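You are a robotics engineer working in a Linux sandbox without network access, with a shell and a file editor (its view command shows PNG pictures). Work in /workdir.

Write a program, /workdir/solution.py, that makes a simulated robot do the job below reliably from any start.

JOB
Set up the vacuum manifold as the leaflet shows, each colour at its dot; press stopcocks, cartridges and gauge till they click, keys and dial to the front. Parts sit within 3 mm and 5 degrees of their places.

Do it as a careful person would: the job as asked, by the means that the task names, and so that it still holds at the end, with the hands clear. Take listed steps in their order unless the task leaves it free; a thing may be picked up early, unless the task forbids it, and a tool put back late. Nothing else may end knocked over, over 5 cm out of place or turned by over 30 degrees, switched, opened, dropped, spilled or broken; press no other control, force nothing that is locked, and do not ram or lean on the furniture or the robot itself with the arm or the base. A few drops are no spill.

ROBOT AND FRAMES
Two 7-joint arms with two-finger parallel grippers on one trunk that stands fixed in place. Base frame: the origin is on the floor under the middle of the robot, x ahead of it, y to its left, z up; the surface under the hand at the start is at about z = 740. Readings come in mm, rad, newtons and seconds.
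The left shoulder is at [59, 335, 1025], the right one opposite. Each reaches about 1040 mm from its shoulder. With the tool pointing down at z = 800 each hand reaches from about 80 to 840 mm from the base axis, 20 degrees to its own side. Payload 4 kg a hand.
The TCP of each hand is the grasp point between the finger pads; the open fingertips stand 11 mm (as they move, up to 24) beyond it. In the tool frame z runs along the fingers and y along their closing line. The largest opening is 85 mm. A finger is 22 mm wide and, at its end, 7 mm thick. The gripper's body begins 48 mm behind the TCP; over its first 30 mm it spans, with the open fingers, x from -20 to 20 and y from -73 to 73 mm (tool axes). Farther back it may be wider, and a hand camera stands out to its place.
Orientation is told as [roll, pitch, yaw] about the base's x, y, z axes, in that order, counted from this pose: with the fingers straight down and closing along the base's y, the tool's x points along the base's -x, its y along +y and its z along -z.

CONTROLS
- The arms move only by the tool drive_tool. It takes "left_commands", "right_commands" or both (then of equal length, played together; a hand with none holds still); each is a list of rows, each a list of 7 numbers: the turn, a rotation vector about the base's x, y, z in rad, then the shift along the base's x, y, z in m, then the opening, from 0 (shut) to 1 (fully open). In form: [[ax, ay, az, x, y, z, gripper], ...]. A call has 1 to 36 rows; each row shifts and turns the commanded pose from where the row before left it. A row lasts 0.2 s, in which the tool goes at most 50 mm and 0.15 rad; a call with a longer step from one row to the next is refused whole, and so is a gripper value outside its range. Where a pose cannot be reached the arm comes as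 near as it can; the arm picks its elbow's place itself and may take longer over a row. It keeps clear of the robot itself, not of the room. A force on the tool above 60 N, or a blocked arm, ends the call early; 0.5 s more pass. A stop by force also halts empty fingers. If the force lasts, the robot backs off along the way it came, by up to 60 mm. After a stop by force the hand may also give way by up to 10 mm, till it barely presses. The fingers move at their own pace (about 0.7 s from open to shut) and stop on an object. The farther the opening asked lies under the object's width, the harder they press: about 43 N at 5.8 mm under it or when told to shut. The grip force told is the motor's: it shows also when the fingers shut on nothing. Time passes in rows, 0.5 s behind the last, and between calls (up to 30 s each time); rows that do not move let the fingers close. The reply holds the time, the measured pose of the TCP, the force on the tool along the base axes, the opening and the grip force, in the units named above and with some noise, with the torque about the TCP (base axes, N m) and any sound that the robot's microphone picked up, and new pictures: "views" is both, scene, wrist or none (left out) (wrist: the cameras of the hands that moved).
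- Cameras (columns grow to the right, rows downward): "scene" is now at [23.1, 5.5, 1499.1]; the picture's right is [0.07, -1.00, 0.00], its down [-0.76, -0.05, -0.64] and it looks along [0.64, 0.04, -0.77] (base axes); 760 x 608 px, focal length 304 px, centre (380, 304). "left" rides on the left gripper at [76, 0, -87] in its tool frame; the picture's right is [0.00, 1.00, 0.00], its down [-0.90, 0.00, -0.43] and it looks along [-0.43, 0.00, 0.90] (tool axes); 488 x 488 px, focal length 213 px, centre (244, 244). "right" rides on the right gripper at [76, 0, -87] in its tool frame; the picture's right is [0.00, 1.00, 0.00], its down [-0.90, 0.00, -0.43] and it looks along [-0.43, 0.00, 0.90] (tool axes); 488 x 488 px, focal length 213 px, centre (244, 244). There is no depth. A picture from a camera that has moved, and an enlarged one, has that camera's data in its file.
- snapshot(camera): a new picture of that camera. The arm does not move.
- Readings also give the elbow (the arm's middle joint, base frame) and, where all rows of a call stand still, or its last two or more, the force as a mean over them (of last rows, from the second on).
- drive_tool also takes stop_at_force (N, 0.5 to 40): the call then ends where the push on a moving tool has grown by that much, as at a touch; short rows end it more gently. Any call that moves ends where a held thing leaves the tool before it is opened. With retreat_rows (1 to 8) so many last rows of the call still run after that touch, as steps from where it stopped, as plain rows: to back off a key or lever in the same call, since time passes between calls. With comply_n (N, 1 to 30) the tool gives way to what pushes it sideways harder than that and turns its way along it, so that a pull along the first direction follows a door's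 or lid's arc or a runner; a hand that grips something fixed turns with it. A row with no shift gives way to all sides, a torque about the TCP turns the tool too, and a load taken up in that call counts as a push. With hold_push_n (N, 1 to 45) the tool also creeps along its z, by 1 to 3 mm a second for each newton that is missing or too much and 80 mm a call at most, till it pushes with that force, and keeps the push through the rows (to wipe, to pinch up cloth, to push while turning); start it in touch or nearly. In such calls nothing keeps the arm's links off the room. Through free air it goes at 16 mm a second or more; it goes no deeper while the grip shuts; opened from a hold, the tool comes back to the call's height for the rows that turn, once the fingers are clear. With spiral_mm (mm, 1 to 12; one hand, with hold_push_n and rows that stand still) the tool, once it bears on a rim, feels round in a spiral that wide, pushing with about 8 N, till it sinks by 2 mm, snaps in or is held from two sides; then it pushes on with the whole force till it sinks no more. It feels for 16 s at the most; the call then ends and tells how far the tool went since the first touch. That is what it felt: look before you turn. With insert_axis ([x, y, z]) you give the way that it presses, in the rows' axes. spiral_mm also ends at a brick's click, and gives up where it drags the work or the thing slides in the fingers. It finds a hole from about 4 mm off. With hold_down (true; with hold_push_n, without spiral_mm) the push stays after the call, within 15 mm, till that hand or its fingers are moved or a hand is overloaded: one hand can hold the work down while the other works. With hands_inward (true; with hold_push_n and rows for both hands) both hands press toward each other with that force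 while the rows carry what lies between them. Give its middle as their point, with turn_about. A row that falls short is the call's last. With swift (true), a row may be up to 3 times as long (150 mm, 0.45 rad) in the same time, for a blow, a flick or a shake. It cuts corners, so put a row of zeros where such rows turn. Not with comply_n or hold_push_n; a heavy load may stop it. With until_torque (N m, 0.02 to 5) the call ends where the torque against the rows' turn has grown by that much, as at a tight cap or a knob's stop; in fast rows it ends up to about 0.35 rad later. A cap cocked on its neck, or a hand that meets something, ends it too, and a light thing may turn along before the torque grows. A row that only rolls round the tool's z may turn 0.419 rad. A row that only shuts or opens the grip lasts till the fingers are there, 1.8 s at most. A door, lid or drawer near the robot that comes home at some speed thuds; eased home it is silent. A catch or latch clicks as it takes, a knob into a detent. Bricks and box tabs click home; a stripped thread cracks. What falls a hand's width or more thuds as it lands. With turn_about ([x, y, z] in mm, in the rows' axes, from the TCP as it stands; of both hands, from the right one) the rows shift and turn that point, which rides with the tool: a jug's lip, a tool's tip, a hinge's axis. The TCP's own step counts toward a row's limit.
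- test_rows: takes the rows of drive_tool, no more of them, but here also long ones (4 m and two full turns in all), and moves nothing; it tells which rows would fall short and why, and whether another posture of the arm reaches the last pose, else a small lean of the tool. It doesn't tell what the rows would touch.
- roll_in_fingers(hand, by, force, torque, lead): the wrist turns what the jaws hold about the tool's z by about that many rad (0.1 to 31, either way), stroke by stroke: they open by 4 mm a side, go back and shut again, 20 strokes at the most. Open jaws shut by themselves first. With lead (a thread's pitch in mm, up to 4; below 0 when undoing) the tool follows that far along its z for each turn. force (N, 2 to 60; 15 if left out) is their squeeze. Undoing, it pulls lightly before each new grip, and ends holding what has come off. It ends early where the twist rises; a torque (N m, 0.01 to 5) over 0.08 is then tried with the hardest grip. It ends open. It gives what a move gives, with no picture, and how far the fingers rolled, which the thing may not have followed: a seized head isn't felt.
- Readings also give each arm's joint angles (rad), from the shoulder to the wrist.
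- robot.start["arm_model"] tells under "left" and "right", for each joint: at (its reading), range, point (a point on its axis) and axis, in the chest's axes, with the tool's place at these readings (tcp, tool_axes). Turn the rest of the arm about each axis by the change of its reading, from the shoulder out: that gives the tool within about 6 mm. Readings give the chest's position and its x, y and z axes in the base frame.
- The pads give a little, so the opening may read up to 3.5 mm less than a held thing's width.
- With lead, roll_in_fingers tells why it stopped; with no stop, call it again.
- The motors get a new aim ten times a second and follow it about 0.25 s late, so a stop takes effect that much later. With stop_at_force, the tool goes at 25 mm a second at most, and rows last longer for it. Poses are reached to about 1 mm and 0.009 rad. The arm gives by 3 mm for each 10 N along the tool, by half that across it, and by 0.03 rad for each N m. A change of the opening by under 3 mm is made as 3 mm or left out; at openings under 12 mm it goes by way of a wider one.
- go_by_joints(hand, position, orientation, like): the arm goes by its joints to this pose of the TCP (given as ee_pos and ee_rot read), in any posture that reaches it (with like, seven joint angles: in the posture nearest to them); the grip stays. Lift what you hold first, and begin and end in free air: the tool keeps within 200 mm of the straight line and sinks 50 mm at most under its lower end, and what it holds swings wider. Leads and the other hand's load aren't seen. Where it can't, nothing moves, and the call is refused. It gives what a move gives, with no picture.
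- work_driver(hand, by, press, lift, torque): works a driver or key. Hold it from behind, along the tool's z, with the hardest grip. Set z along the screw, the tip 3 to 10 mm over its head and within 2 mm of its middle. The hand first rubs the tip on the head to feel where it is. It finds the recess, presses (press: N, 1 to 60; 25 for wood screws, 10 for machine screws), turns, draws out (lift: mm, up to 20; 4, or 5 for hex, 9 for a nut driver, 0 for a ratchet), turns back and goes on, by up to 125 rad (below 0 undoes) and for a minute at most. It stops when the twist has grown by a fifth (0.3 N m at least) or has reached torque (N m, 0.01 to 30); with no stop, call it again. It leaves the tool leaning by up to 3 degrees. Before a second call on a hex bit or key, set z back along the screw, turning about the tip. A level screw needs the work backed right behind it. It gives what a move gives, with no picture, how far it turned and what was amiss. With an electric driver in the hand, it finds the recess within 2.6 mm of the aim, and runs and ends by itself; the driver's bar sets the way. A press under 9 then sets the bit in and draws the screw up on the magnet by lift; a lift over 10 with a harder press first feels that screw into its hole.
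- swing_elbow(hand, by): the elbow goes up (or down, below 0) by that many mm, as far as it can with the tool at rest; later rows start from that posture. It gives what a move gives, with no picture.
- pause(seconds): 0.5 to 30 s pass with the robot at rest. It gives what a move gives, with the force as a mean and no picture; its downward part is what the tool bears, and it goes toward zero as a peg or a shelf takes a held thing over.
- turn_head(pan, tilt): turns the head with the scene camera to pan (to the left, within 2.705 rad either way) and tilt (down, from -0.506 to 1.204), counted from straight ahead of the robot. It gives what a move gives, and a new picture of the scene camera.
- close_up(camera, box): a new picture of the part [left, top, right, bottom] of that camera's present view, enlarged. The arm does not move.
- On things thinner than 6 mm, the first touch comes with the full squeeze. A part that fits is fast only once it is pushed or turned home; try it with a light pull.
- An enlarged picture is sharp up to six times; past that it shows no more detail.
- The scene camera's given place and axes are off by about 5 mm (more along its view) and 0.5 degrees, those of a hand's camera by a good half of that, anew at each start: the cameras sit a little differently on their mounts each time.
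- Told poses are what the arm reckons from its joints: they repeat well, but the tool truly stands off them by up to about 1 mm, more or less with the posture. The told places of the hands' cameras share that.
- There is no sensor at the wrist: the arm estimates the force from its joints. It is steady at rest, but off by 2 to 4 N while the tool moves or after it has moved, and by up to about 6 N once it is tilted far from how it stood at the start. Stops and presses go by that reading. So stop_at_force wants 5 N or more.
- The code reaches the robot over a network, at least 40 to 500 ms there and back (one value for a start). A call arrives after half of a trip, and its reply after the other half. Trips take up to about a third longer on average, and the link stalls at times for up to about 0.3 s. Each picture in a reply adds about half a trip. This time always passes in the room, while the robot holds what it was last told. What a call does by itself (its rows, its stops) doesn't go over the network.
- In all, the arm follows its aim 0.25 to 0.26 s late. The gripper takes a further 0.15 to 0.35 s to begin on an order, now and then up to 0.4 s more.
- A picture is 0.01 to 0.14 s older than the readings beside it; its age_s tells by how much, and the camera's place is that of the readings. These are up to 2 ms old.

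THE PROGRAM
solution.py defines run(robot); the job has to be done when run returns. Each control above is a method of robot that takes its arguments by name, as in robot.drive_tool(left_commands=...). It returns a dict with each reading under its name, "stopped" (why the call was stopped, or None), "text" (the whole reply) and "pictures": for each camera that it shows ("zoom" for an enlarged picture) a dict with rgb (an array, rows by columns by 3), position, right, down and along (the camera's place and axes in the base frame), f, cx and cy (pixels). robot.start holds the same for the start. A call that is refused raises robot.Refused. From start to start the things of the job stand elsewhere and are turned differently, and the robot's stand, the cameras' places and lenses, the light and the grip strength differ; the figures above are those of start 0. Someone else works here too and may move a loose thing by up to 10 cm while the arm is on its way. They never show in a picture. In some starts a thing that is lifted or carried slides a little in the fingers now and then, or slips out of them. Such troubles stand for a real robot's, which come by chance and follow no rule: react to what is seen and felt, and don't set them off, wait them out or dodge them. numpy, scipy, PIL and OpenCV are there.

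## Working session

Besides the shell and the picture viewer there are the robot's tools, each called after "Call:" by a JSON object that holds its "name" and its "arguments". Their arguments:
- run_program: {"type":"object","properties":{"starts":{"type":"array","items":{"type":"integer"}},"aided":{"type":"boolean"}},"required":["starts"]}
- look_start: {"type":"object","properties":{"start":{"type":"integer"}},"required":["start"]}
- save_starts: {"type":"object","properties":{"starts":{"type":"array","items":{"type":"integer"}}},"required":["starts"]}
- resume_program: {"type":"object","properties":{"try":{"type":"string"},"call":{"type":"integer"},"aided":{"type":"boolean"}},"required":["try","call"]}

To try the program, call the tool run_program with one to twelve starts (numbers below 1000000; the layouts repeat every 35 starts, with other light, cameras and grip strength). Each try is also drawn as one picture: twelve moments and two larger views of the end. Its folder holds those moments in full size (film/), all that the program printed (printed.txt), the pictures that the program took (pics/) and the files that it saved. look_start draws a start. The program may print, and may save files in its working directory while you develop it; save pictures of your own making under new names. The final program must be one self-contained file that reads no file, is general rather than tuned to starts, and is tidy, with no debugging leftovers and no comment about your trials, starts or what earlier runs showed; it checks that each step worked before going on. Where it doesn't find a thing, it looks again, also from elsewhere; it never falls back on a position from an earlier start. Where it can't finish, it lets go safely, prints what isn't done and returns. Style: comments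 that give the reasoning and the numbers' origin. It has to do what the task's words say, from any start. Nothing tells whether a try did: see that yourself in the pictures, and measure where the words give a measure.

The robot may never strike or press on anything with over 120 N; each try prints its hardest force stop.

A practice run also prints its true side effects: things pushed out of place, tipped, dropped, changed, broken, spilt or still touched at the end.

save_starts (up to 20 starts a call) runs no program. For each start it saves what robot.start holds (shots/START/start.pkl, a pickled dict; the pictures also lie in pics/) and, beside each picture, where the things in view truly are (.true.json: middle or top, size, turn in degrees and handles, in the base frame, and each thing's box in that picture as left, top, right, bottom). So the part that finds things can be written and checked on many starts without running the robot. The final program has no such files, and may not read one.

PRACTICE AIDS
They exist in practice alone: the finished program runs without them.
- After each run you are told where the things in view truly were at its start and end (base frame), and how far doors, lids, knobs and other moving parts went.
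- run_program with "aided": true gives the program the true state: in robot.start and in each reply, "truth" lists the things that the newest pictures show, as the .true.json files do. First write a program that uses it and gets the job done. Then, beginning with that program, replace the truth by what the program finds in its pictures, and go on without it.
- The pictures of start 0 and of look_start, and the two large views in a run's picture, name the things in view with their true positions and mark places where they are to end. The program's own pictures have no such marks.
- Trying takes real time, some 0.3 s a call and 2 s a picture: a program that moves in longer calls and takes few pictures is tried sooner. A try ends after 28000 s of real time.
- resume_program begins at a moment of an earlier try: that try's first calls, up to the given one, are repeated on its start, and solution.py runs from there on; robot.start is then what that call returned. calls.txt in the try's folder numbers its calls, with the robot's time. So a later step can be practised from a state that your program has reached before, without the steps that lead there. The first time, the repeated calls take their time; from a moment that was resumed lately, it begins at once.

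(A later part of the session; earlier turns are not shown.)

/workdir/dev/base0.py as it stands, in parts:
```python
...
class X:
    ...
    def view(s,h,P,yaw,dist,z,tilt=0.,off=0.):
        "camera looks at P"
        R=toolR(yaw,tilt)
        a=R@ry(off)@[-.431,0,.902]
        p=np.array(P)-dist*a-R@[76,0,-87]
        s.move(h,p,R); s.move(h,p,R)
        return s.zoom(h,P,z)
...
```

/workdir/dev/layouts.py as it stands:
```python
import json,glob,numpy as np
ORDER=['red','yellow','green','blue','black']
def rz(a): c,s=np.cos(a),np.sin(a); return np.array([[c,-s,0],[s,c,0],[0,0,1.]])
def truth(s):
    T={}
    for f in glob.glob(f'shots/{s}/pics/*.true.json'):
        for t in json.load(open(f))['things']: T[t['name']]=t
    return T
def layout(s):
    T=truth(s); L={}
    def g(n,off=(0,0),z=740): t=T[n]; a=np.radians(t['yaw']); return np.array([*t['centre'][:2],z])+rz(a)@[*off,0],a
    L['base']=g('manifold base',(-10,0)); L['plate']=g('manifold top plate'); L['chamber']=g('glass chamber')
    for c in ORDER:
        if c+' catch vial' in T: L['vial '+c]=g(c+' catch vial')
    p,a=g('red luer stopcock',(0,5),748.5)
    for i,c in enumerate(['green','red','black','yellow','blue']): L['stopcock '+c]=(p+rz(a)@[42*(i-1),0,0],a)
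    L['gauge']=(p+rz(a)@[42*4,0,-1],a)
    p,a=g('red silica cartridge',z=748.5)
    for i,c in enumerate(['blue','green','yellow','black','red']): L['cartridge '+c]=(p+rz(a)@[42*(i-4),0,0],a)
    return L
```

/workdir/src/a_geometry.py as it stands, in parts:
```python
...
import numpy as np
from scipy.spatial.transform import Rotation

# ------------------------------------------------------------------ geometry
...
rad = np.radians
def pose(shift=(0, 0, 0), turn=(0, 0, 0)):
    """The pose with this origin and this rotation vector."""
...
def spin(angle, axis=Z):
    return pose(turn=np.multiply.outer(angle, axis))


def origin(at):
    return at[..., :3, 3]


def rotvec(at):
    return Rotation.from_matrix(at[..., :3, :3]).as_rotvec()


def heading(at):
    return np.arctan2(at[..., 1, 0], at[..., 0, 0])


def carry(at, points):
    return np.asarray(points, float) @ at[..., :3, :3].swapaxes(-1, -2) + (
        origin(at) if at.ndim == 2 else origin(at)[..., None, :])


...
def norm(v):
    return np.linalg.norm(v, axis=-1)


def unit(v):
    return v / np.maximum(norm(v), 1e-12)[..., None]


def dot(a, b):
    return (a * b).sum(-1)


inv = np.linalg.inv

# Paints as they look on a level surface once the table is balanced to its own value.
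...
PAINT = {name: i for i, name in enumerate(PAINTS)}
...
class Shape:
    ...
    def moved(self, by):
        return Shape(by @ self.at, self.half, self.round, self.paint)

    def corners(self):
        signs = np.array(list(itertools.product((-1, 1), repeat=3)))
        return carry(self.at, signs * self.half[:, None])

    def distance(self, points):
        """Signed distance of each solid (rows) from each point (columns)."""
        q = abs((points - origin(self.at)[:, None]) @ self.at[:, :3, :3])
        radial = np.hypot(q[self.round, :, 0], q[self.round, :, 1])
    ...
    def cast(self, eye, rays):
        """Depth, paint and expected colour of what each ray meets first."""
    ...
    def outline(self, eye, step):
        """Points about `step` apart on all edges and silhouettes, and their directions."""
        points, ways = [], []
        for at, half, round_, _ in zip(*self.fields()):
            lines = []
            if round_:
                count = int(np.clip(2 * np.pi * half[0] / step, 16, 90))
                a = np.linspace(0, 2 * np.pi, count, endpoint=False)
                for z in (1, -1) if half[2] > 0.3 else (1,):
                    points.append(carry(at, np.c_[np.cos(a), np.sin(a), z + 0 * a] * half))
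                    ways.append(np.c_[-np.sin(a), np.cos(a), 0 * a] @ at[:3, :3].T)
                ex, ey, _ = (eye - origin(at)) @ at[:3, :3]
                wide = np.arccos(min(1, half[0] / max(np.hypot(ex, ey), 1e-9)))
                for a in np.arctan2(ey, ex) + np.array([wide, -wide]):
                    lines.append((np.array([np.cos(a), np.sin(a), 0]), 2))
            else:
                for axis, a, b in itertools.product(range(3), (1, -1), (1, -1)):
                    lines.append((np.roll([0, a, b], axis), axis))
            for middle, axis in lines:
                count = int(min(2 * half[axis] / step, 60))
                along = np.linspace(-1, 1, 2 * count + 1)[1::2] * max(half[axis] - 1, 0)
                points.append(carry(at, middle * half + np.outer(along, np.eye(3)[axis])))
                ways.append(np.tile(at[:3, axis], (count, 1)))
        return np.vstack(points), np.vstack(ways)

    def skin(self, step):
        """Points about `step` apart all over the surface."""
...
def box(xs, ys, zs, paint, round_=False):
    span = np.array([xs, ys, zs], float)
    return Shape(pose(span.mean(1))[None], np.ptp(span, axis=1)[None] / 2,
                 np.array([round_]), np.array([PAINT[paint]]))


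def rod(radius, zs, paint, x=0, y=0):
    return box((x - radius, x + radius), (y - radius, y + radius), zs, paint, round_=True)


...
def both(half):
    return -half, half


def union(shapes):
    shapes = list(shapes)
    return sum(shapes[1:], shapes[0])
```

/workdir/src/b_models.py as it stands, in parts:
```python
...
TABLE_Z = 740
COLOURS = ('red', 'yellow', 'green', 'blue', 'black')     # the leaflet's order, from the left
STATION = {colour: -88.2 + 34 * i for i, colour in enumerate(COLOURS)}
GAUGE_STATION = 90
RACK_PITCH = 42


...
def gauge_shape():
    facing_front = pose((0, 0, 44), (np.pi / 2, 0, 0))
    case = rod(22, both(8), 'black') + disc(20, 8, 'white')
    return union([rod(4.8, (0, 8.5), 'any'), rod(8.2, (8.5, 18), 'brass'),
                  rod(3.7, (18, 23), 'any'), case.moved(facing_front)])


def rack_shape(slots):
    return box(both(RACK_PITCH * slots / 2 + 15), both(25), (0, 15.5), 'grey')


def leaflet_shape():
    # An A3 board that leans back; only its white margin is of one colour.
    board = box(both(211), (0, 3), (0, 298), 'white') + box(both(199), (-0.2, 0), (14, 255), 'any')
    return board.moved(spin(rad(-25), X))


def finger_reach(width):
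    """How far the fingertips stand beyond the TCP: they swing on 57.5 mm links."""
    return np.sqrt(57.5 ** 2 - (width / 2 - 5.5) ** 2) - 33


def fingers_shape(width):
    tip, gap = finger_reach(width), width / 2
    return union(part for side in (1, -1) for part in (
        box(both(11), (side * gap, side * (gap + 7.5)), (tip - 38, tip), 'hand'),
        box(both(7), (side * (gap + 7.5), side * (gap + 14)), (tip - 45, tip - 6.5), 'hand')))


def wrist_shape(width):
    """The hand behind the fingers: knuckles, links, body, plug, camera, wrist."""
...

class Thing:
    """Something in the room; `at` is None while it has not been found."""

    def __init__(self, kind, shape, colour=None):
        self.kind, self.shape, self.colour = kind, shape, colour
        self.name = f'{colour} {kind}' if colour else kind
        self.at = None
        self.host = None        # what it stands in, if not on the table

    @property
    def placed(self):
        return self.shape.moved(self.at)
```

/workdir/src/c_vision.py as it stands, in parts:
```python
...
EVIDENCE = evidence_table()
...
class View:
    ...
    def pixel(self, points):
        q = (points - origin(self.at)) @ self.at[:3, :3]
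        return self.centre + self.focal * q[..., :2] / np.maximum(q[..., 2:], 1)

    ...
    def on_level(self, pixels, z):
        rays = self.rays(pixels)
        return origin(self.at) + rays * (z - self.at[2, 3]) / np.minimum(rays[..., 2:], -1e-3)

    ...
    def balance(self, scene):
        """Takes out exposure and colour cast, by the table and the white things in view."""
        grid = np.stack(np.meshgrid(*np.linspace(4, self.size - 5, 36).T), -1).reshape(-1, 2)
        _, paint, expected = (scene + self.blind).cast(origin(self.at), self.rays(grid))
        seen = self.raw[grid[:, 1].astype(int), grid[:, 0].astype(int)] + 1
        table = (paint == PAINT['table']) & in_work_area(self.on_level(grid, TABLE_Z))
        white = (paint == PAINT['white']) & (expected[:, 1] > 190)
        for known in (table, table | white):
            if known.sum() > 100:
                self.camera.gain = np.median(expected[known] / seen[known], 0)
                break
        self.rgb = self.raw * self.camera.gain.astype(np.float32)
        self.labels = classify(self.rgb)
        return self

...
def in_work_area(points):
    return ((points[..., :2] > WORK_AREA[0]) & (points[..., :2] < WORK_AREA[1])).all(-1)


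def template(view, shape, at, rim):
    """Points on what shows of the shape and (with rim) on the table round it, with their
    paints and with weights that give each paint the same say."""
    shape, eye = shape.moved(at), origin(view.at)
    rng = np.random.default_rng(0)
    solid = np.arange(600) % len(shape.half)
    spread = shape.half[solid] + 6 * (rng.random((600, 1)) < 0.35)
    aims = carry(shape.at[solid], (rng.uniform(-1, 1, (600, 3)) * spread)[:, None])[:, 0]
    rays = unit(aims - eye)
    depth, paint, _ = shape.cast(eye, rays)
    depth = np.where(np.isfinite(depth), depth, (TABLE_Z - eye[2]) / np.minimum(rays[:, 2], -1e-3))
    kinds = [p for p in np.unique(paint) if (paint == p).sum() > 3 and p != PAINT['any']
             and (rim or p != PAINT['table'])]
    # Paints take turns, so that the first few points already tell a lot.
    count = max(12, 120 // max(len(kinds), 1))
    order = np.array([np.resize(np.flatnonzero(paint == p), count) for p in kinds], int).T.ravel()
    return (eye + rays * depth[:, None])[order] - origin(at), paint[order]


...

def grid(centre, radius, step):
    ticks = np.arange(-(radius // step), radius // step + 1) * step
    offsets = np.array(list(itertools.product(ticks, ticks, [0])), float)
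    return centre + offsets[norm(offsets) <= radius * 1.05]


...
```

View /tmp/m.png

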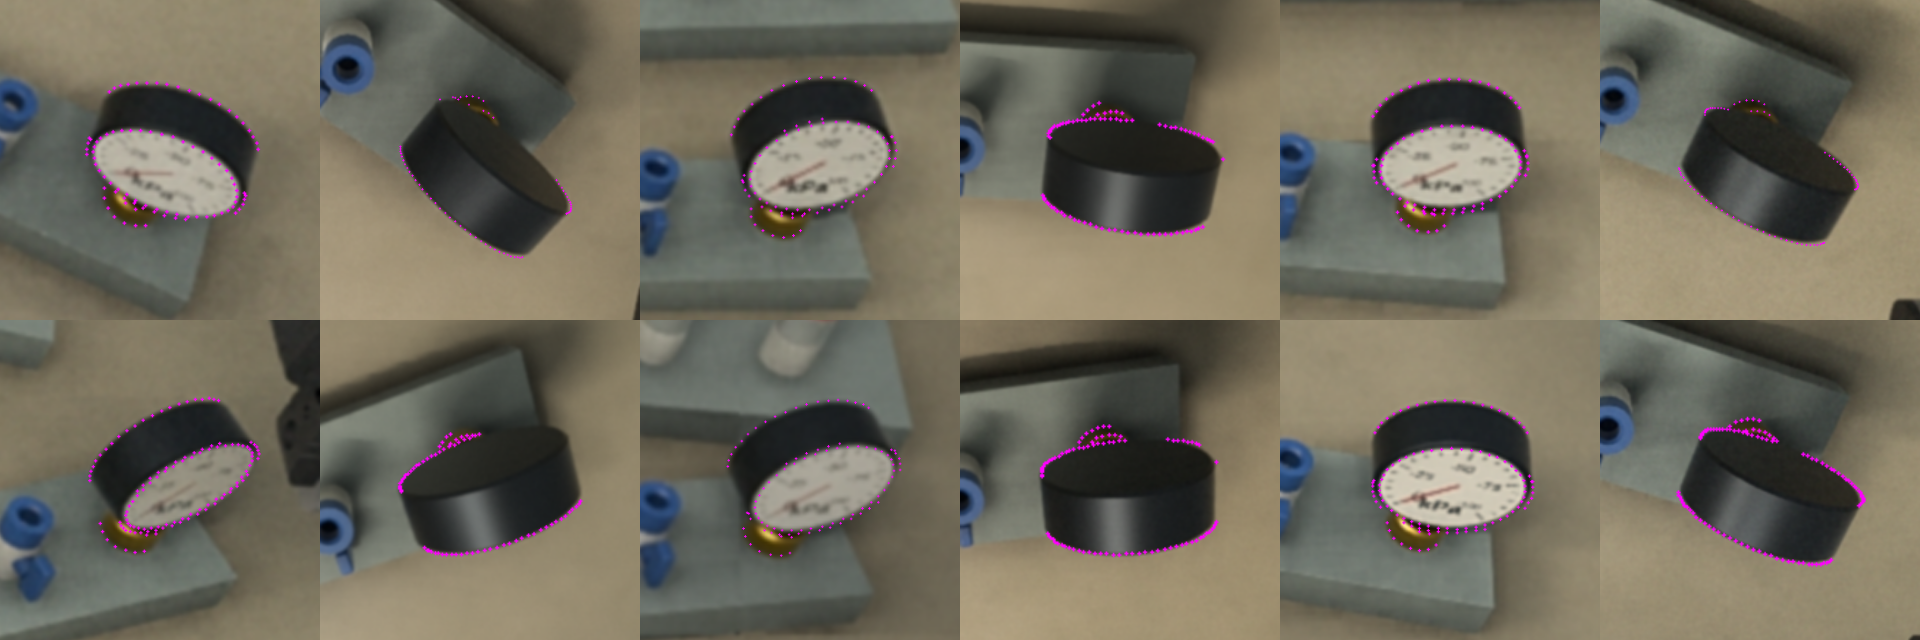

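```bash
cd /workdir && python3 - <<'E'
import re
p='src/a_geometry.py'; s=open(p).read()
s=s.replace('''    def corners(self):
        signs = np.array(list(itertools.product((-1, 1), repeat=3)))
        return carry(self.at, signs * self.half[:, None])
''','''    def corners(self):
        """For each solid 32 points whose hull it fills."""
        a = np.arange(0.5, 32) * np.pi / 8
        drum = np.c_[np.cos(a), np.sin(a), np.repeat((-1, 1), 16)]
        unit_solids = np.where(self.round[:, None, None], drum, np.sign(drum))
        return carry(self.at, unit_solids * self.half[:, None])
''')
s=s.replace('''def carry(at, points):''','''def attitude(at):
    """The pose's rotation alone."""
    return pose(-origin(at)) @ at


def tilt(at):
    return np.arccos(np.clip(at[..., 2, 2], -1, 1))


def carry(at, points):''')
s=s.replace('''def union(shapes):
    shapes = list(shapes)
    return sum(shapes[1:], shapes[0])''','''def union(shapes):
    return sum(shapes, box((0, 0), (0, 0), (0, 0), 'any')[:0])''')
s=s.replace('''from scipy.spatial.transform import Rotation
''','''from scipy.optimize import linear_sum_assignment
from scipy.spatial.transform import Rotation
''')
s=s.replace('''inv = np.linalg.inv
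''','''def wrapped(angle):
    return (angle + np.pi) % (2 * np.pi) - np.pi


def circle(count):
    return np.arange(count) * 2 * np.pi / count


inv = np.linalg.inv
''')
s=s.replace("a = np.linspace(0, 2 * np.pi, count, endpoint=False)","a = circle(count)")
open(p,'w').write(s)

p='src/b_models.py'; s=open(p).read()
s=s.replace('''RACK_PITCH = 42
''','''RACK_TOP = 15.5
SLOTS = {'stopcock': -100.2 + 42 * np.arange(5), 'gauge': [111.8],
         'cartridge': -84.0 + 42 * np.arange(5)}
# How far a part goes into its seat: the height at which a miss stops it.
ENTRY = {'vial': 18, 'chamber': 7, 'plate': 5, 'stopcock': 7, 'gauge': 8.5, 'cartridge': 7}
PUSH_FITS = ('stopcock', 'gauge', 'cartridge')
ROUND = ('vial', 'cartridge')
''')
s=s.replace("pose((0, 0, 44), (np.pi / 2, 0, 0))","pose((0, 0, 43.2), (np.pi / 2, 0, 0))").replace("rod(3.7, (18, 23), 'any')","rod(3.7, (18, 22), 'any')")
s=s.replace('''def rack_shape(slots):
    return box(both(RACK_PITCH * slots / 2 + 15), both(25), (0, 15.5), 'grey')
''','''def rack_shape(length):
    return box(both(length / 2), both(24.6), (0, RACK_TOP), 'grey')
''')
s=s.replace('''    board = box(both(211), (0, 3), (0, 298), 'white') + box(both(199), (-0.2, 0), (14, 255), 'any')
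    return board.moved(spin(rad(-25), X))''','''    margin = [box(both(211), (0, 3), (0, 10), 'white')] + [
        box((202 * side, 211 * side), (0, 3), (10, 120), 'white') for side in (1, -1)]
    print_ = box(both(202), (0, 3), (10, 120), 'any') + box(both(211), (0, 3), (120, 298), 'any')
    return union(margin + [print_]).moved(spin(-LEAFLET_LEAN, X))''')
s=s.replace('''ROUND = ('vial', 'cartridge')
''','''ROUND = ('vial', 'cartridge')
LEAFLET_LEAN = rad(25)
''')
s=s[:s.index('class Thing:')]+'''class Thing:
    """Something in the room; `at` is None while it has not been found."""

    def __init__(self, kind, shape, colour=None, at=None):
        self.kind, self.shape, self.colour, self.at = kind, shape, colour, at
        self.name = f'{colour} {kind}' if colour else kind
        self.host = None        # what it stands in, if not on the table
        self.home = None        # the rack's slot that it came from

    @property
    def placed(self):
        return self.shape.moved(self.at)

    @property
    def middle(self):
        corners = self.shape.corners().reshape(-1, 3)
        return carry(self.at, (corners.min(0) + corners.max(0)) / 2)

    @property
    def size(self):
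        return np.ptp(self.shape.corners().reshape(-1, 3), axis=0).max()

    @property
    def root(self):
        return self.host.root if self.host else self

    def rests_on(self, other):
        return self is other or (self.host is not None and self.host.rests_on(other))


class Seat:
    """A place for a part: a pose in a host's frame, or on the table if there is no host.
    `turns` is the number of equally good ways round."""

    def __init__(self, host, local, turns=1, clicks=False):
        self.host, self.local, self.turns, self.clicks = host, local, turns, clicks

    @property
    def at(self):
        return self.host.at @ self.local if self.host else self.local

    @property
    def poses(self):
        return self.at @ spin(circle(self.turns))

    def nearest(self, at):
        """The way round that is closest to this pose."""
        return min(self.poses, key=lambda goal: norm(rotvec(inv(goal) @ at)))
'''
open(p,'w').write(s)

p='src/c_vision.py'; s=open(p).read()
a=s.index('def template('); b=s.index('def grid(')
s=s[:a]+'''def template(view, thing, at):
    """Points on what shows of the thing and on the table round it, with their paints.
    Each paint has the same say, but a part's own colour as much as all the others."""
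    shape, eye = thing.shape.moved(at), origin(view.at)
    rng = np.random.default_rng(0)
    solid = np.arange(900) % len(shape.half)
    spread = shape.half[solid] + 6 * (rng.random((900, 1)) < 0.35)
    aims = carry(shape.at[solid], (rng.uniform(-1, 1, (900, 3)) * spread)[:, None])[:, 0]
    rays = unit(aims - eye)
    depth, paint, _ = shape.cast(eye, rays)
    depth = np.where(np.isfinite(depth), depth, (TABLE_Z - eye[2]) / np.minimum(rays[:, 2], -1e-3))
    mute = [PAINT['any']] + [PAINT['table']] * (thing.host is not None)
    kinds = [p for p in np.unique(paint) if (paint == p).sum() > 5 and p not in mute]
    own = PAINT.get(thing.colour)
    if own in kinds[:-1]:
        kinds = [p for other in kinds if other != own for p in (own, other)]
    # The paints take turns, so that the first few points already tell a lot.
    pools = {p: itertools.cycle(np.flatnonzero(paint == p)) for p in kinds}
    order = np.array([next(pools[p]) for p in itertools.islice(itertools.cycle(kinds), 140)], int)
    return (eye + rays * depth[:, None])[order] - origin(at), paint[order]


def agreement(view, labels, points, paints):
    q = np.clip(np.rint(view.pixel(points)), 0, view.size - 1).astype(np.int32)
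    return EVIDENCE[paints, labels[q[..., 1], q[..., 0]]]


def search(view, labels, thing, stances, places):
    """The best of all stances (poses), each shifted to all places: (score, pose). The score runs
    from -1 to 1 and is 0 for what is hidden; most places are dropped after a few points."""
    results = []
    for stance in stances:
        points, paints = template(view, thing, pose(places.mean(0)) @ stance)
        spots, total = places + origin(stance), np.zeros(len(places))
        for a, b in ((0, 10), (10, 26), (26, 60), (60, None)):
            keep = np.argsort(-total, kind='stable')[:max(len(total) // 6, 40) if a else None]
            spots, total = spots[keep], total[keep]
            total += agreement(view, labels, spots[:, None] + points[a:b], paints[a:b]).sum(1)
        results.append((total.max() / max(len(points), 1),
                        pose(spots[total.argmax()]) @ attitude(stance)))
    return max(results, key=lambda result: result[0])


def likeliest(view, labels, shape, poses):
    """The pose that accounts for the most pixels. Unlike a template, this tells a hidden key
    from one that shows."""
    q = view.pixel(carry(poses, shape.corners().reshape(-1, 3))).reshape(-1, 2)
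    q = np.stack(np.meshgrid(*np.linspace(q.min(0), q.max(0), 50).T), -1).reshape(-1, 2)
    q = np.clip(q, 0, view.size - 1).astype(int)
    paints = np.array([shape.moved(at).cast(origin(view.at), view.rays(q))[1] for at in poses])
    worth = EVIDENCE[paints, labels[q[:, 1], q[:, 0]]] * (paints != PAINT['table'])
    return poses[worth.sum(1).argmax()]


'''+s[b:]
s=s.replace('''    offsets = np.array(list(itertools.product(ticks, ticks, [0])), float)
    return centre + offsets[norm(offsets) <= radius * 1.05]''','''    offsets = np.stack(np.meshgrid(ticks, ticks, [0.0]), -1).reshape(-1, 3)
    offsets = offsets[np.argsort(norm(offsets), kind='stable')]     # ties go to the middle
    return centre + offsets[norm(offsets) <= radius * 1.05]''')
s=s.replace('''        grid = np.stack(np.meshgrid(*np.linspace(4, self.size - 5, 36).T), -1).reshape(-1, 2)
        _, paint, expected = (scene + self.blind).cast(origin(self.at), self.rays(grid))
        seen = self.raw[grid[:, 1].astype(int), grid[:, 0].astype(int)] + 1
        table = (paint == PAINT['table']) & in_work_area(self.on_level(grid, TABLE_Z))''','''        q = np.stack(np.meshgrid(*np.linspace(4, self.size - 5, 36).T), -1).reshape(-1, 2)
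        _, paint, expected = (scene + self.blind).cast(origin(self.at), self.rays(q))
        seen = self.raw[q[:, 1].astype(int), q[:, 0].astype(int)] + 1
        table = (paint == PAINT['table']) & in_work_area(self.on_level(q, TABLE_Z))''')
open(p,'w').write(s)
E
cat > src/d_plan.py <<'E'

# ------------------------------------------------------------------ planning

DOWN = spin(np.pi, Y)                       # the tool with its fingers down, closing along y
UPPER_ARM, FOREARM, WRIST_TO_TCP = 421, 314, 310        # from the robot's arm model
SLACK = 11                                  # the fingers come and go this much wider than a part


def wrist_of(tools):
    return origin(tools) - WRIST_TO_TCP * tools[..., :3, 2]


def posture(shoulder, tools):
    """For an arm with its elbow up: the wrist as seen from the shoulder, the wrist's bend, and
    the last joint's twist, which is 0 with the camera on the outer side."""
    wrist = wrist_of(tools) - shoulder
    stretch, way = norm(wrist)[..., None], unit(wrist)
    cosine = np.clip((FOREARM ** 2 + stretch ** 2 - UPPER_ARM ** 2) / (2 * FOREARM * stretch), -1, 1)
    forearm = way * cosine - unit(Z - way * way[..., 2:]) * np.sqrt(1 - cosine ** 2)
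    x, y, z = (dot(forearm, tools[..., :3, i]) for i in range(3))
    return wrist, np.arccos(np.clip(z, -1, 1)), np.arctan2(y, x)


def strain(shoulder, tools):
    """A cost that is 0 in easy postures and infinite past the limits of fine control: an arm
    all but straight, a wrist over the shoulder, near the trunk or unbent, a joint at its end."""
    wrist, bend, twist = posture(shoulder, tools)
    excess = np.maximum(0, [(value - easy) / (limit - easy) for value, easy, limit in (
        (norm(wrist), 640, 715), (norm(wrist[..., :2]), 400, 320), (wrist[..., 0], 280, 180),
        (bend, 0.7, 0.45), (bend, 1.6, 1.9), (abs(twist), rad(90), rad(145)),
        (tilt(tools @ DOWN), 0, rad(61)))])
    return np.where(excess.max(0) > 1, np.inf, 2 * (excess ** 2).sum(0))


def between(shoulder, start, end):
    """Poses on a way that swings the wrist round the shoulder, and that turns the last joint
    the way it can go, which need not be the shorter one."""
    ends = np.array([start, end])
    wrist, _, twist = posture(shoulder, ends)
    bearing = np.arctan2(wrist[:, 1], wrist[:, 0])
    local = spin(-bearing) @ attitude(ends)
    lean = unit(np.cross(-Z, local[:, :3, 2])) * tilt(local @ DOWN)[:, None]
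    yaw = heading(pose(turn=-lean) @ local)
    values = np.c_[bearing, norm(wrist[:, :2]), origin(ends)[:, 2], twist + wrapped(yaw - twist), lean]
    count = 2 + int(max(norm(origin(end) - origin(start)) / 35, abs(np.diff(values[:, 3]))[0] / 0.1,
                        norm(rotvec(inv(start) @ end)) / 0.1))
    bearing, radius, height, yaw, *lean = np.linspace(*values, count).T
    turns = spin(bearing) @ pose(turn=np.transpose(lean)) @ spin(yaw) @ spin(np.pi, X)
    spots = (shoulder + radius[:, None] * spin(bearing)[:, :3, 0] + WRIST_TO_TCP * turns[:, :3, 2])
    return pose(np.c_[spots[:, :2], height]) @ turns


def pinches(width, bearings, leans):
    """Tool poses that pinch the z axis, with the fingertips' lowest corner at height 0.
    A leaning pad is set so that the axis enters it within 2 mm of that height."""
    side = np.where(leans < 0, -1.0, 1.0)[:, None]
    aside = np.minimum(11 * np.cos(leans), 2 / np.maximum(np.tan(abs(leans)), 1e-6))[:, None]
    corner = -11 * side * X + finger_reach(width) * Z
    tools = pose(side * aside * X) @ spin(leans, Y) @ DOWN @ pose(-corner)
    return (spin(bearings)[:, None] @ tools).reshape(-1, 4, 4)


Grip = namedtuple('Grip', 'spot width bearings cost')
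ACROSS, ALONG, ANY_WAY = rad([0, 180]), rad([90, 270]), circle(24)
# `spot` is where the fingertips end, in the part's frame: as deep as leaves them clear of its seat.
GRIPS = {
    'vial': [Grip((0, 0, 28), 17.3, ANY_WAY, 0), Grip((0, 0, 38), 17.3, ANY_WAY, 1)],
    'chamber': [Grip((x, 0, 45), 58, ACROSS, abs(x) / 15) for x in (0, -20, 20, -40, 40)],
    'plate': [Grip((x, 0, 6.8), 58, ACROSS, abs(x) / 15) for x in (0, -20, 20, -40, 40)] + [
        Grip((STATION['blue'], 0, 18.8), 13, ANY_WAY, 4)],
    'stopcock': [Grip((0, 0, 12), 13.2, ALONG, 0), Grip((0, -5.05, 12), 23.3, ACROSS, 1)],
    'gauge': [Grip((0, 0, 32), 16, ACROSS, 0), Grip((0, 0, 33), 44, ALONG, 1)],
    'cartridge': [Grip((0, 0, 50), 20.6, ANY_WAY, 0)]}
LEANS = rad(np.arange(-52.5, 53, 7.5))


@lru_cache
def upright_grasps(kind):
    """Tool poses in the part's frame, with their widths and costs."""
    groups = [(pose(grip.spot) @ pinches(grip.width, grip.bearings, LEANS), grip)
              for grip in GRIPS[kind]]
    return (np.concatenate([tools for tools, _ in groups]),
            np.concatenate([[grip.width] * len(tools) for tools, grip in groups]),
            np.concatenate([[grip.cost] * len(tools) for tools, grip in groups]))


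def grasps(thing):
    return upright_grasps(thing.kind)


@lru_cache
def hand_skin(*widths):
    """Points on the fingers and on the rest of the hand, at all these openings."""
    return (np.vstack([fingers_shape(width).skin(4) for width in widths]),
            wrist_shape(max(widths)).skin(13))


class Heights:
    """Maps of how high things stand, each grown sideways by a margin. A hand that is above them
    can also come and go straight down and up."""

    MARGINS = (2, 4, 8, 15, 25)
    CORNER, SIZE = np.array([100, -700]), np.array([1100, 1600])

    def __init__(self, shape, leaflet):
        self.to_leaflet = inv(leaflet.at)
        self.maps = {m: np.full(self.SIZE[::-1], TABLE_Z, np.float32) for m in self.MARGINS}
        for corners in sorted(shape.corners(), key=lambda c: c[:, 2].max()):
            hull = cv2.convexHull(np.rint((corners[:, :2] - self.CORNER) * 16).astype(np.int32))
            for margin, heights in self.maps.items():
                cv2.fillConvexPoly(heights, hull, corners[:, 2].max(), shift=4)
                cv2.polylines(heights, [hull], True, corners[:, 2].max(), 2 * margin - 1, shift=4)

    def lift(self, points, margin):
        """How far these points have to rise to be above everything."""
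        cell = np.clip(np.rint(points[..., :2] - self.CORNER), 0, self.SIZE - 1).astype(int)
        # The leaflet's slope is carried on sideways, 80 mm farther back, to fence off the wall
        # and what stands along it.
        x, y, _ = np.moveaxis(carry(self.to_leaflet, points), -1, 0)
        slope = TABLE_Z + (y + margin + 5 - 80 * (abs(x) > 216 + margin)) / np.tan(LEAFLET_LEAN)
        ground = np.maximum(self.maps[margin][cell[..., 1], cell[..., 0]], slope)
        return (ground - points[..., 2]).max(-1)

    def crowding(self, tool, width):
        """A cost for how close the hand comes to other things while it shuts or opens."""
        fingers, wrist = (carry(tool, skin) for skin in hand_skin(width, width + SLACK))
        for near, far, cost in zip(self.MARGINS, self.MARGINS[1:], (np.inf, 3, 1.2, 0.4)):
            if self.lift(fingers, near) > -1.2 or self.lift(wrist, far) > -5:
                return cost
        return 0


Plan = namedtuple('Plan', 'cost hand grasp width goal')


def best_plan(hand, heights, start, goals, options, penalty=0):
    """The cheapest grasp and goal to take a part from `start` (None if it is in the hand).
    Crowding is slow to work out, so it is added in the order of the other costs."""
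    tools, widths, costs = options
    total = costs + strain(hand.shoulder, goals[:, None] @ tools) + np.reshape(penalty, (-1, 1))
    if start is not None:
        total += strain(hand.shoulder, start @ tools)
    best, known = Plan(np.inf, hand, None, None, None), {}
    for g, t in zip(*np.unravel_index(np.argsort(total, axis=None), total.shape)):
        cost = total[g, t]
        if cost >= best.cost:
            break
        for at in (start, goals[g]):
            if at is not None and cost < best.cost:
                tool = at @ tools[t]
                key = (tool.round(2) + 0.0).tobytes()
                if key not in known:
                    known[key] = heights.crowding(tool, widths[t])
                cost += known[key]
        if cost < best.cost:
            best = Plan(cost, hand, tools[t], widths[t], g)
    return best
E
cat > dev/tplan.py <<'E'
from lib import *
from layouts import layout
import time
H=namedtuple('H','side shoulder')
hands=[H('left',np.array([59,335,1025.])),H('right',np.array([59,-335,1025.]))]
# the way between two poses must begin and end on them
rng=np.random.default_rng(0)
a=pose((500,100,850))@spin(2.)@spin(.4,Y)@DOWN; b=pose((700,400,800))@spin(-2.)@spin(-.3,X)@DOWN
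p=between(hands[0].shoulder,a,b); print(abs(p[0]-a).max(),abs(p[-1]-b).max(),len(p),np.degrees(posture(hands[0].shoulder,p)[2]).round())
for s in map(int,sys.argv[1:]):
    L=layout(s); T={}; t0=time.time()
    for k,(p,a) in L.items():
        kind,*c=k.split(); T[k]=Thing(kind,globals()[kind+'_shape'](*c),*c,at=pose(p,a*Z))
    T['gauge'].at=T['gauge'].at@pose((2,0,0))
    T['r1']=Thing('rack',rack_shape(273),at=T['stopcock green'].at@pose((100.2,0,-8.5)))
    T['r2']=Thing('rack',rack_shape(242),at=T['cartridge yellow'].at@pose((0,0,-8.5)))
    leaf=Thing('leaflet',leaflet_shape(),at=pose((max(p[0] for k,(p,a) in L.items() if abs(p[1])<200)+45,50,740),-np.pi/2*Z))
    seats=[('vial '+c,Seat(T['base'],pose((STATION[c],0,21)),24)) for c in COLOURS if 'vial '+c in T]+[('chamber',Seat(T['base'],pose((0,0,14)),2)),('plate',Seat(T['base'],pose((0,0,79))))]
    seats+=[('stopcock '+c,Seat(T['plate'],pose((STATION[c],0,19)))) for c in ('green','red','black','yellow','blue')]+[('gauge',Seat(T['plate'],pose((90,0,19.5))))]+[('cartridge '+c,Seat(T['stopcock '+c],pose((0,0,25)),24)) for c in COLOURS]
    out=[]
    for k,seat in seats:
        t=T[k]; h=Heights(union(u.placed for u in T.values() if u is not t),leaf)
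        p=min((best_plan(x,h,t.at,seat.poses,grasps(t)) for x in hands),key=lambda p:p.cost)
        if np.isfinite(p.cost): out.append(f'{k[0]}{p.hand.side[0].upper()}{p.cost:.0f}/{np.degrees(tilt(p.grasp@DOWN)):.0f}'+('' if p.width==GRIPS[t.kind][0].width else '*')); t.at=seat.poses[p.goal]
        else: out.append(k+' NONE'); t.at=seat.at
    print(s,' '.join(out),f'{time.time()-t0:.0f}s')
E
python3 dev/tplan.py $(seq 0 19)
```

```text
4.263256414560601e-14 1.1368683772161603e-13 25 [-81. -72. -63. -55. -47. -39. -32. -26. -19. -13.  -7.  -1.   5.  10.  16.  21.  26.  31.  36.  41.  46.  50.  55.  59.  63.]
0 vR1/15 vL2/23 vR1/23 vL0/8 vL1/15 cL0/0 pL2/15 sL0/8 sL1/15 sL1/15 sR2/15* sR4/8* gR0/0 cR1/23 cR1/15 cR1/15 cR0/7 cR0/7 1s
1 vL0/15 vL1/30 vL0/7 vR0/0 vL0/0 cL0/0 pL2/8 sR0/0 sR0/8 sR1/8 sL1/0* sL3/8* gL1/15 cR0/0 cR0/0 cR0/8 cR0/8 cR0/15 1s
2 vR1/30 vL0/8 vL1/8 vL1/30 vR2/30 cL0/8 pL1/15 sL1/8 sL1/15 sR1/8* sR2/15* sR4/8* gR0/0 cR1/23 cR2/23 cR1/15 cR1/15 cR1/15 1s
3 vL0/15 vL2/30 vR3/30 vL1/15 vL0/0 cL0/0 pL0/0 sL0/0 sL0/0 sL0/0 sL1/0* sL2/8* gL0/15 cL2/30 cL1/23 cL1/23 cL0/15 cL1/23 1s
4 vR4/37 vL1/15 vL1/15 vL0/0 vL1/15 cL0/0 pL2/0 sL0/0 sL0/0 sL0/8 sL2/8* sL3/15* gL1/23 cL2/30 cL2/30 cL1/23 cL1/23 cL2/30 1s
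5 vL0/8 vL0/0 vL2/23 vL0/0 vL1/8 cL0/0 pL0/0 sL1/8 sL1/8* sR0/0 sR2/8* sR3/8* gR0/8 cR0/15 cR1/8 cR0/8 cR0/8 cR0/0 1s
6 vL0/0 vL0/0 vR1/23 vL0/8 vL1/15 cL0/0 pL0/8 sL0/0 sL0/0 sL1/8 sL2/15* sL3/23* gR1/23 cR1/30 cR2/38 cL2/23 cL1/23 cR1/15 1s
7 vL0/15 vR2/30 vR1/23 vL1/0 vL1/23 cL0/0 pL5/23* sL1/15 sL1/15 sR1/0* sR1/0* sR2/8* gR0/0 cR0/8 cR0/8 cR0/8 cR0/0 cR0/7 1s
8 vL0/15 vL0/0 vL0/0 vR0/8 vR1/15 cL0/8 pL1/0 sL0/0 sL0/0 sL0/8 sR3/23* sR4/8* gR1/8 cL0/15 cL0/0 cL0/0 cL0/0 cL1/23 1s
9 vL1/23 vR1/23 vL0/0 vL1/15 vL1/15 cL0/0 pL8/53* sL1/8 sL1/15 sL2/23* sL3/23* sL4/30* gR1/15 cR1/30 cR2/38 cR2/30 cL1/23 cR1/15 1s
10 vL0/0 vR1/23 vL1/15 vR1/15 vL0/0 cL0/15 pL1/15 sL0/0 sL0/0 sL0/0 sL1/0* sL2/8* gL0/8 cL1/23 cL0/15 cL0/15 cL0/15 cL1/23 1s
11 vL1/23 vL0/0 vL0/8 vL1/15 vL0/0 cL0/0 pL0/8 sL0/0 sL0/0 sL0/0 sL1/0* sL3/8* gL0/8 cL1/30 cL1/23 cL1/23 cL0/8 cR1/15 1s
12 vL0/0 vL0/0 vR1/23 vR0/8 vL0/0 cL0/8 pL0/0 sL0/0 sL0/0 sL0/8 sR2/8* sR3/8* gR0/0 cR0/15 cR1/15 cR1/8 cL0/15 cR0/0 1s
13 vL0/8 vL0/0 vR0/8 vL0/8 vL1/7 cL0/8 pL0/8 sL0/0 sL0/0 sL1/8 sR1/0* sR3/8* gR0/8 cR0/8 cR0/0 cR0/0 cR0/15 cR0/15 1s
14 vL0/15 vL1/8 vR1/15 vL1/30 vL0/0 cL0/0 pL0/0 sL0/0 sL0/0 sL0/0 sR4/30* stopcock blue NONE gR1/15 cL1/23 cL1/8 cL0/8 cL0/0 cL1/23 1s
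15 vR0/8 vL0/8 vR0/0 vR0/0 vR2/15 cL0/8 pL0/15 sR0/0 sR0/0 sR0/0 sR1/0* sR2/8* gR0/8 cR0/0 cR0/0 cR0/0 cR0/15 cR0/7 1s
16 vL0/0 vL0/0 vL0/0 vL1/15 vL0/0 cL0/8 pL1/8 sL0/0 sL0/0 sL0/0 sR1/0* sR2/8* gR0/8 cR0/8 cR1/15 cR1/15 cR1/15 cR1/7 1s
17 vL0/0 vL0/0 vR1/23 vL0/0 vL1/23 cR0/15 pL4/0* sL0/0 sL0/8 sL1/15 sR1/0* sR2/8* gR0/0 cR0/0 cR0/0 cR0/15 cR0/15 cR0/0 1s
18 vL0/0 vL0/8 vL0/0 vL0/0 vL2/30 cL0/0 pL5/15* sL0/8 sL1/8 sL1/15 sL2/23* sL4/30* gR1/30 cR2/37 cL3/30 cL2/30 cL1/23 cR2/45 1s
19 vR1/23 vL1/15 vR0/0 vL0/8 vR1/15 cL0/8 pL0/8 sL1/8* sL1/15 sL1/23 sR1/0* sR4/8* gL1/30 cR0/0 cR0/8 cR0/15 cR0/15 cR1/23 1s
```

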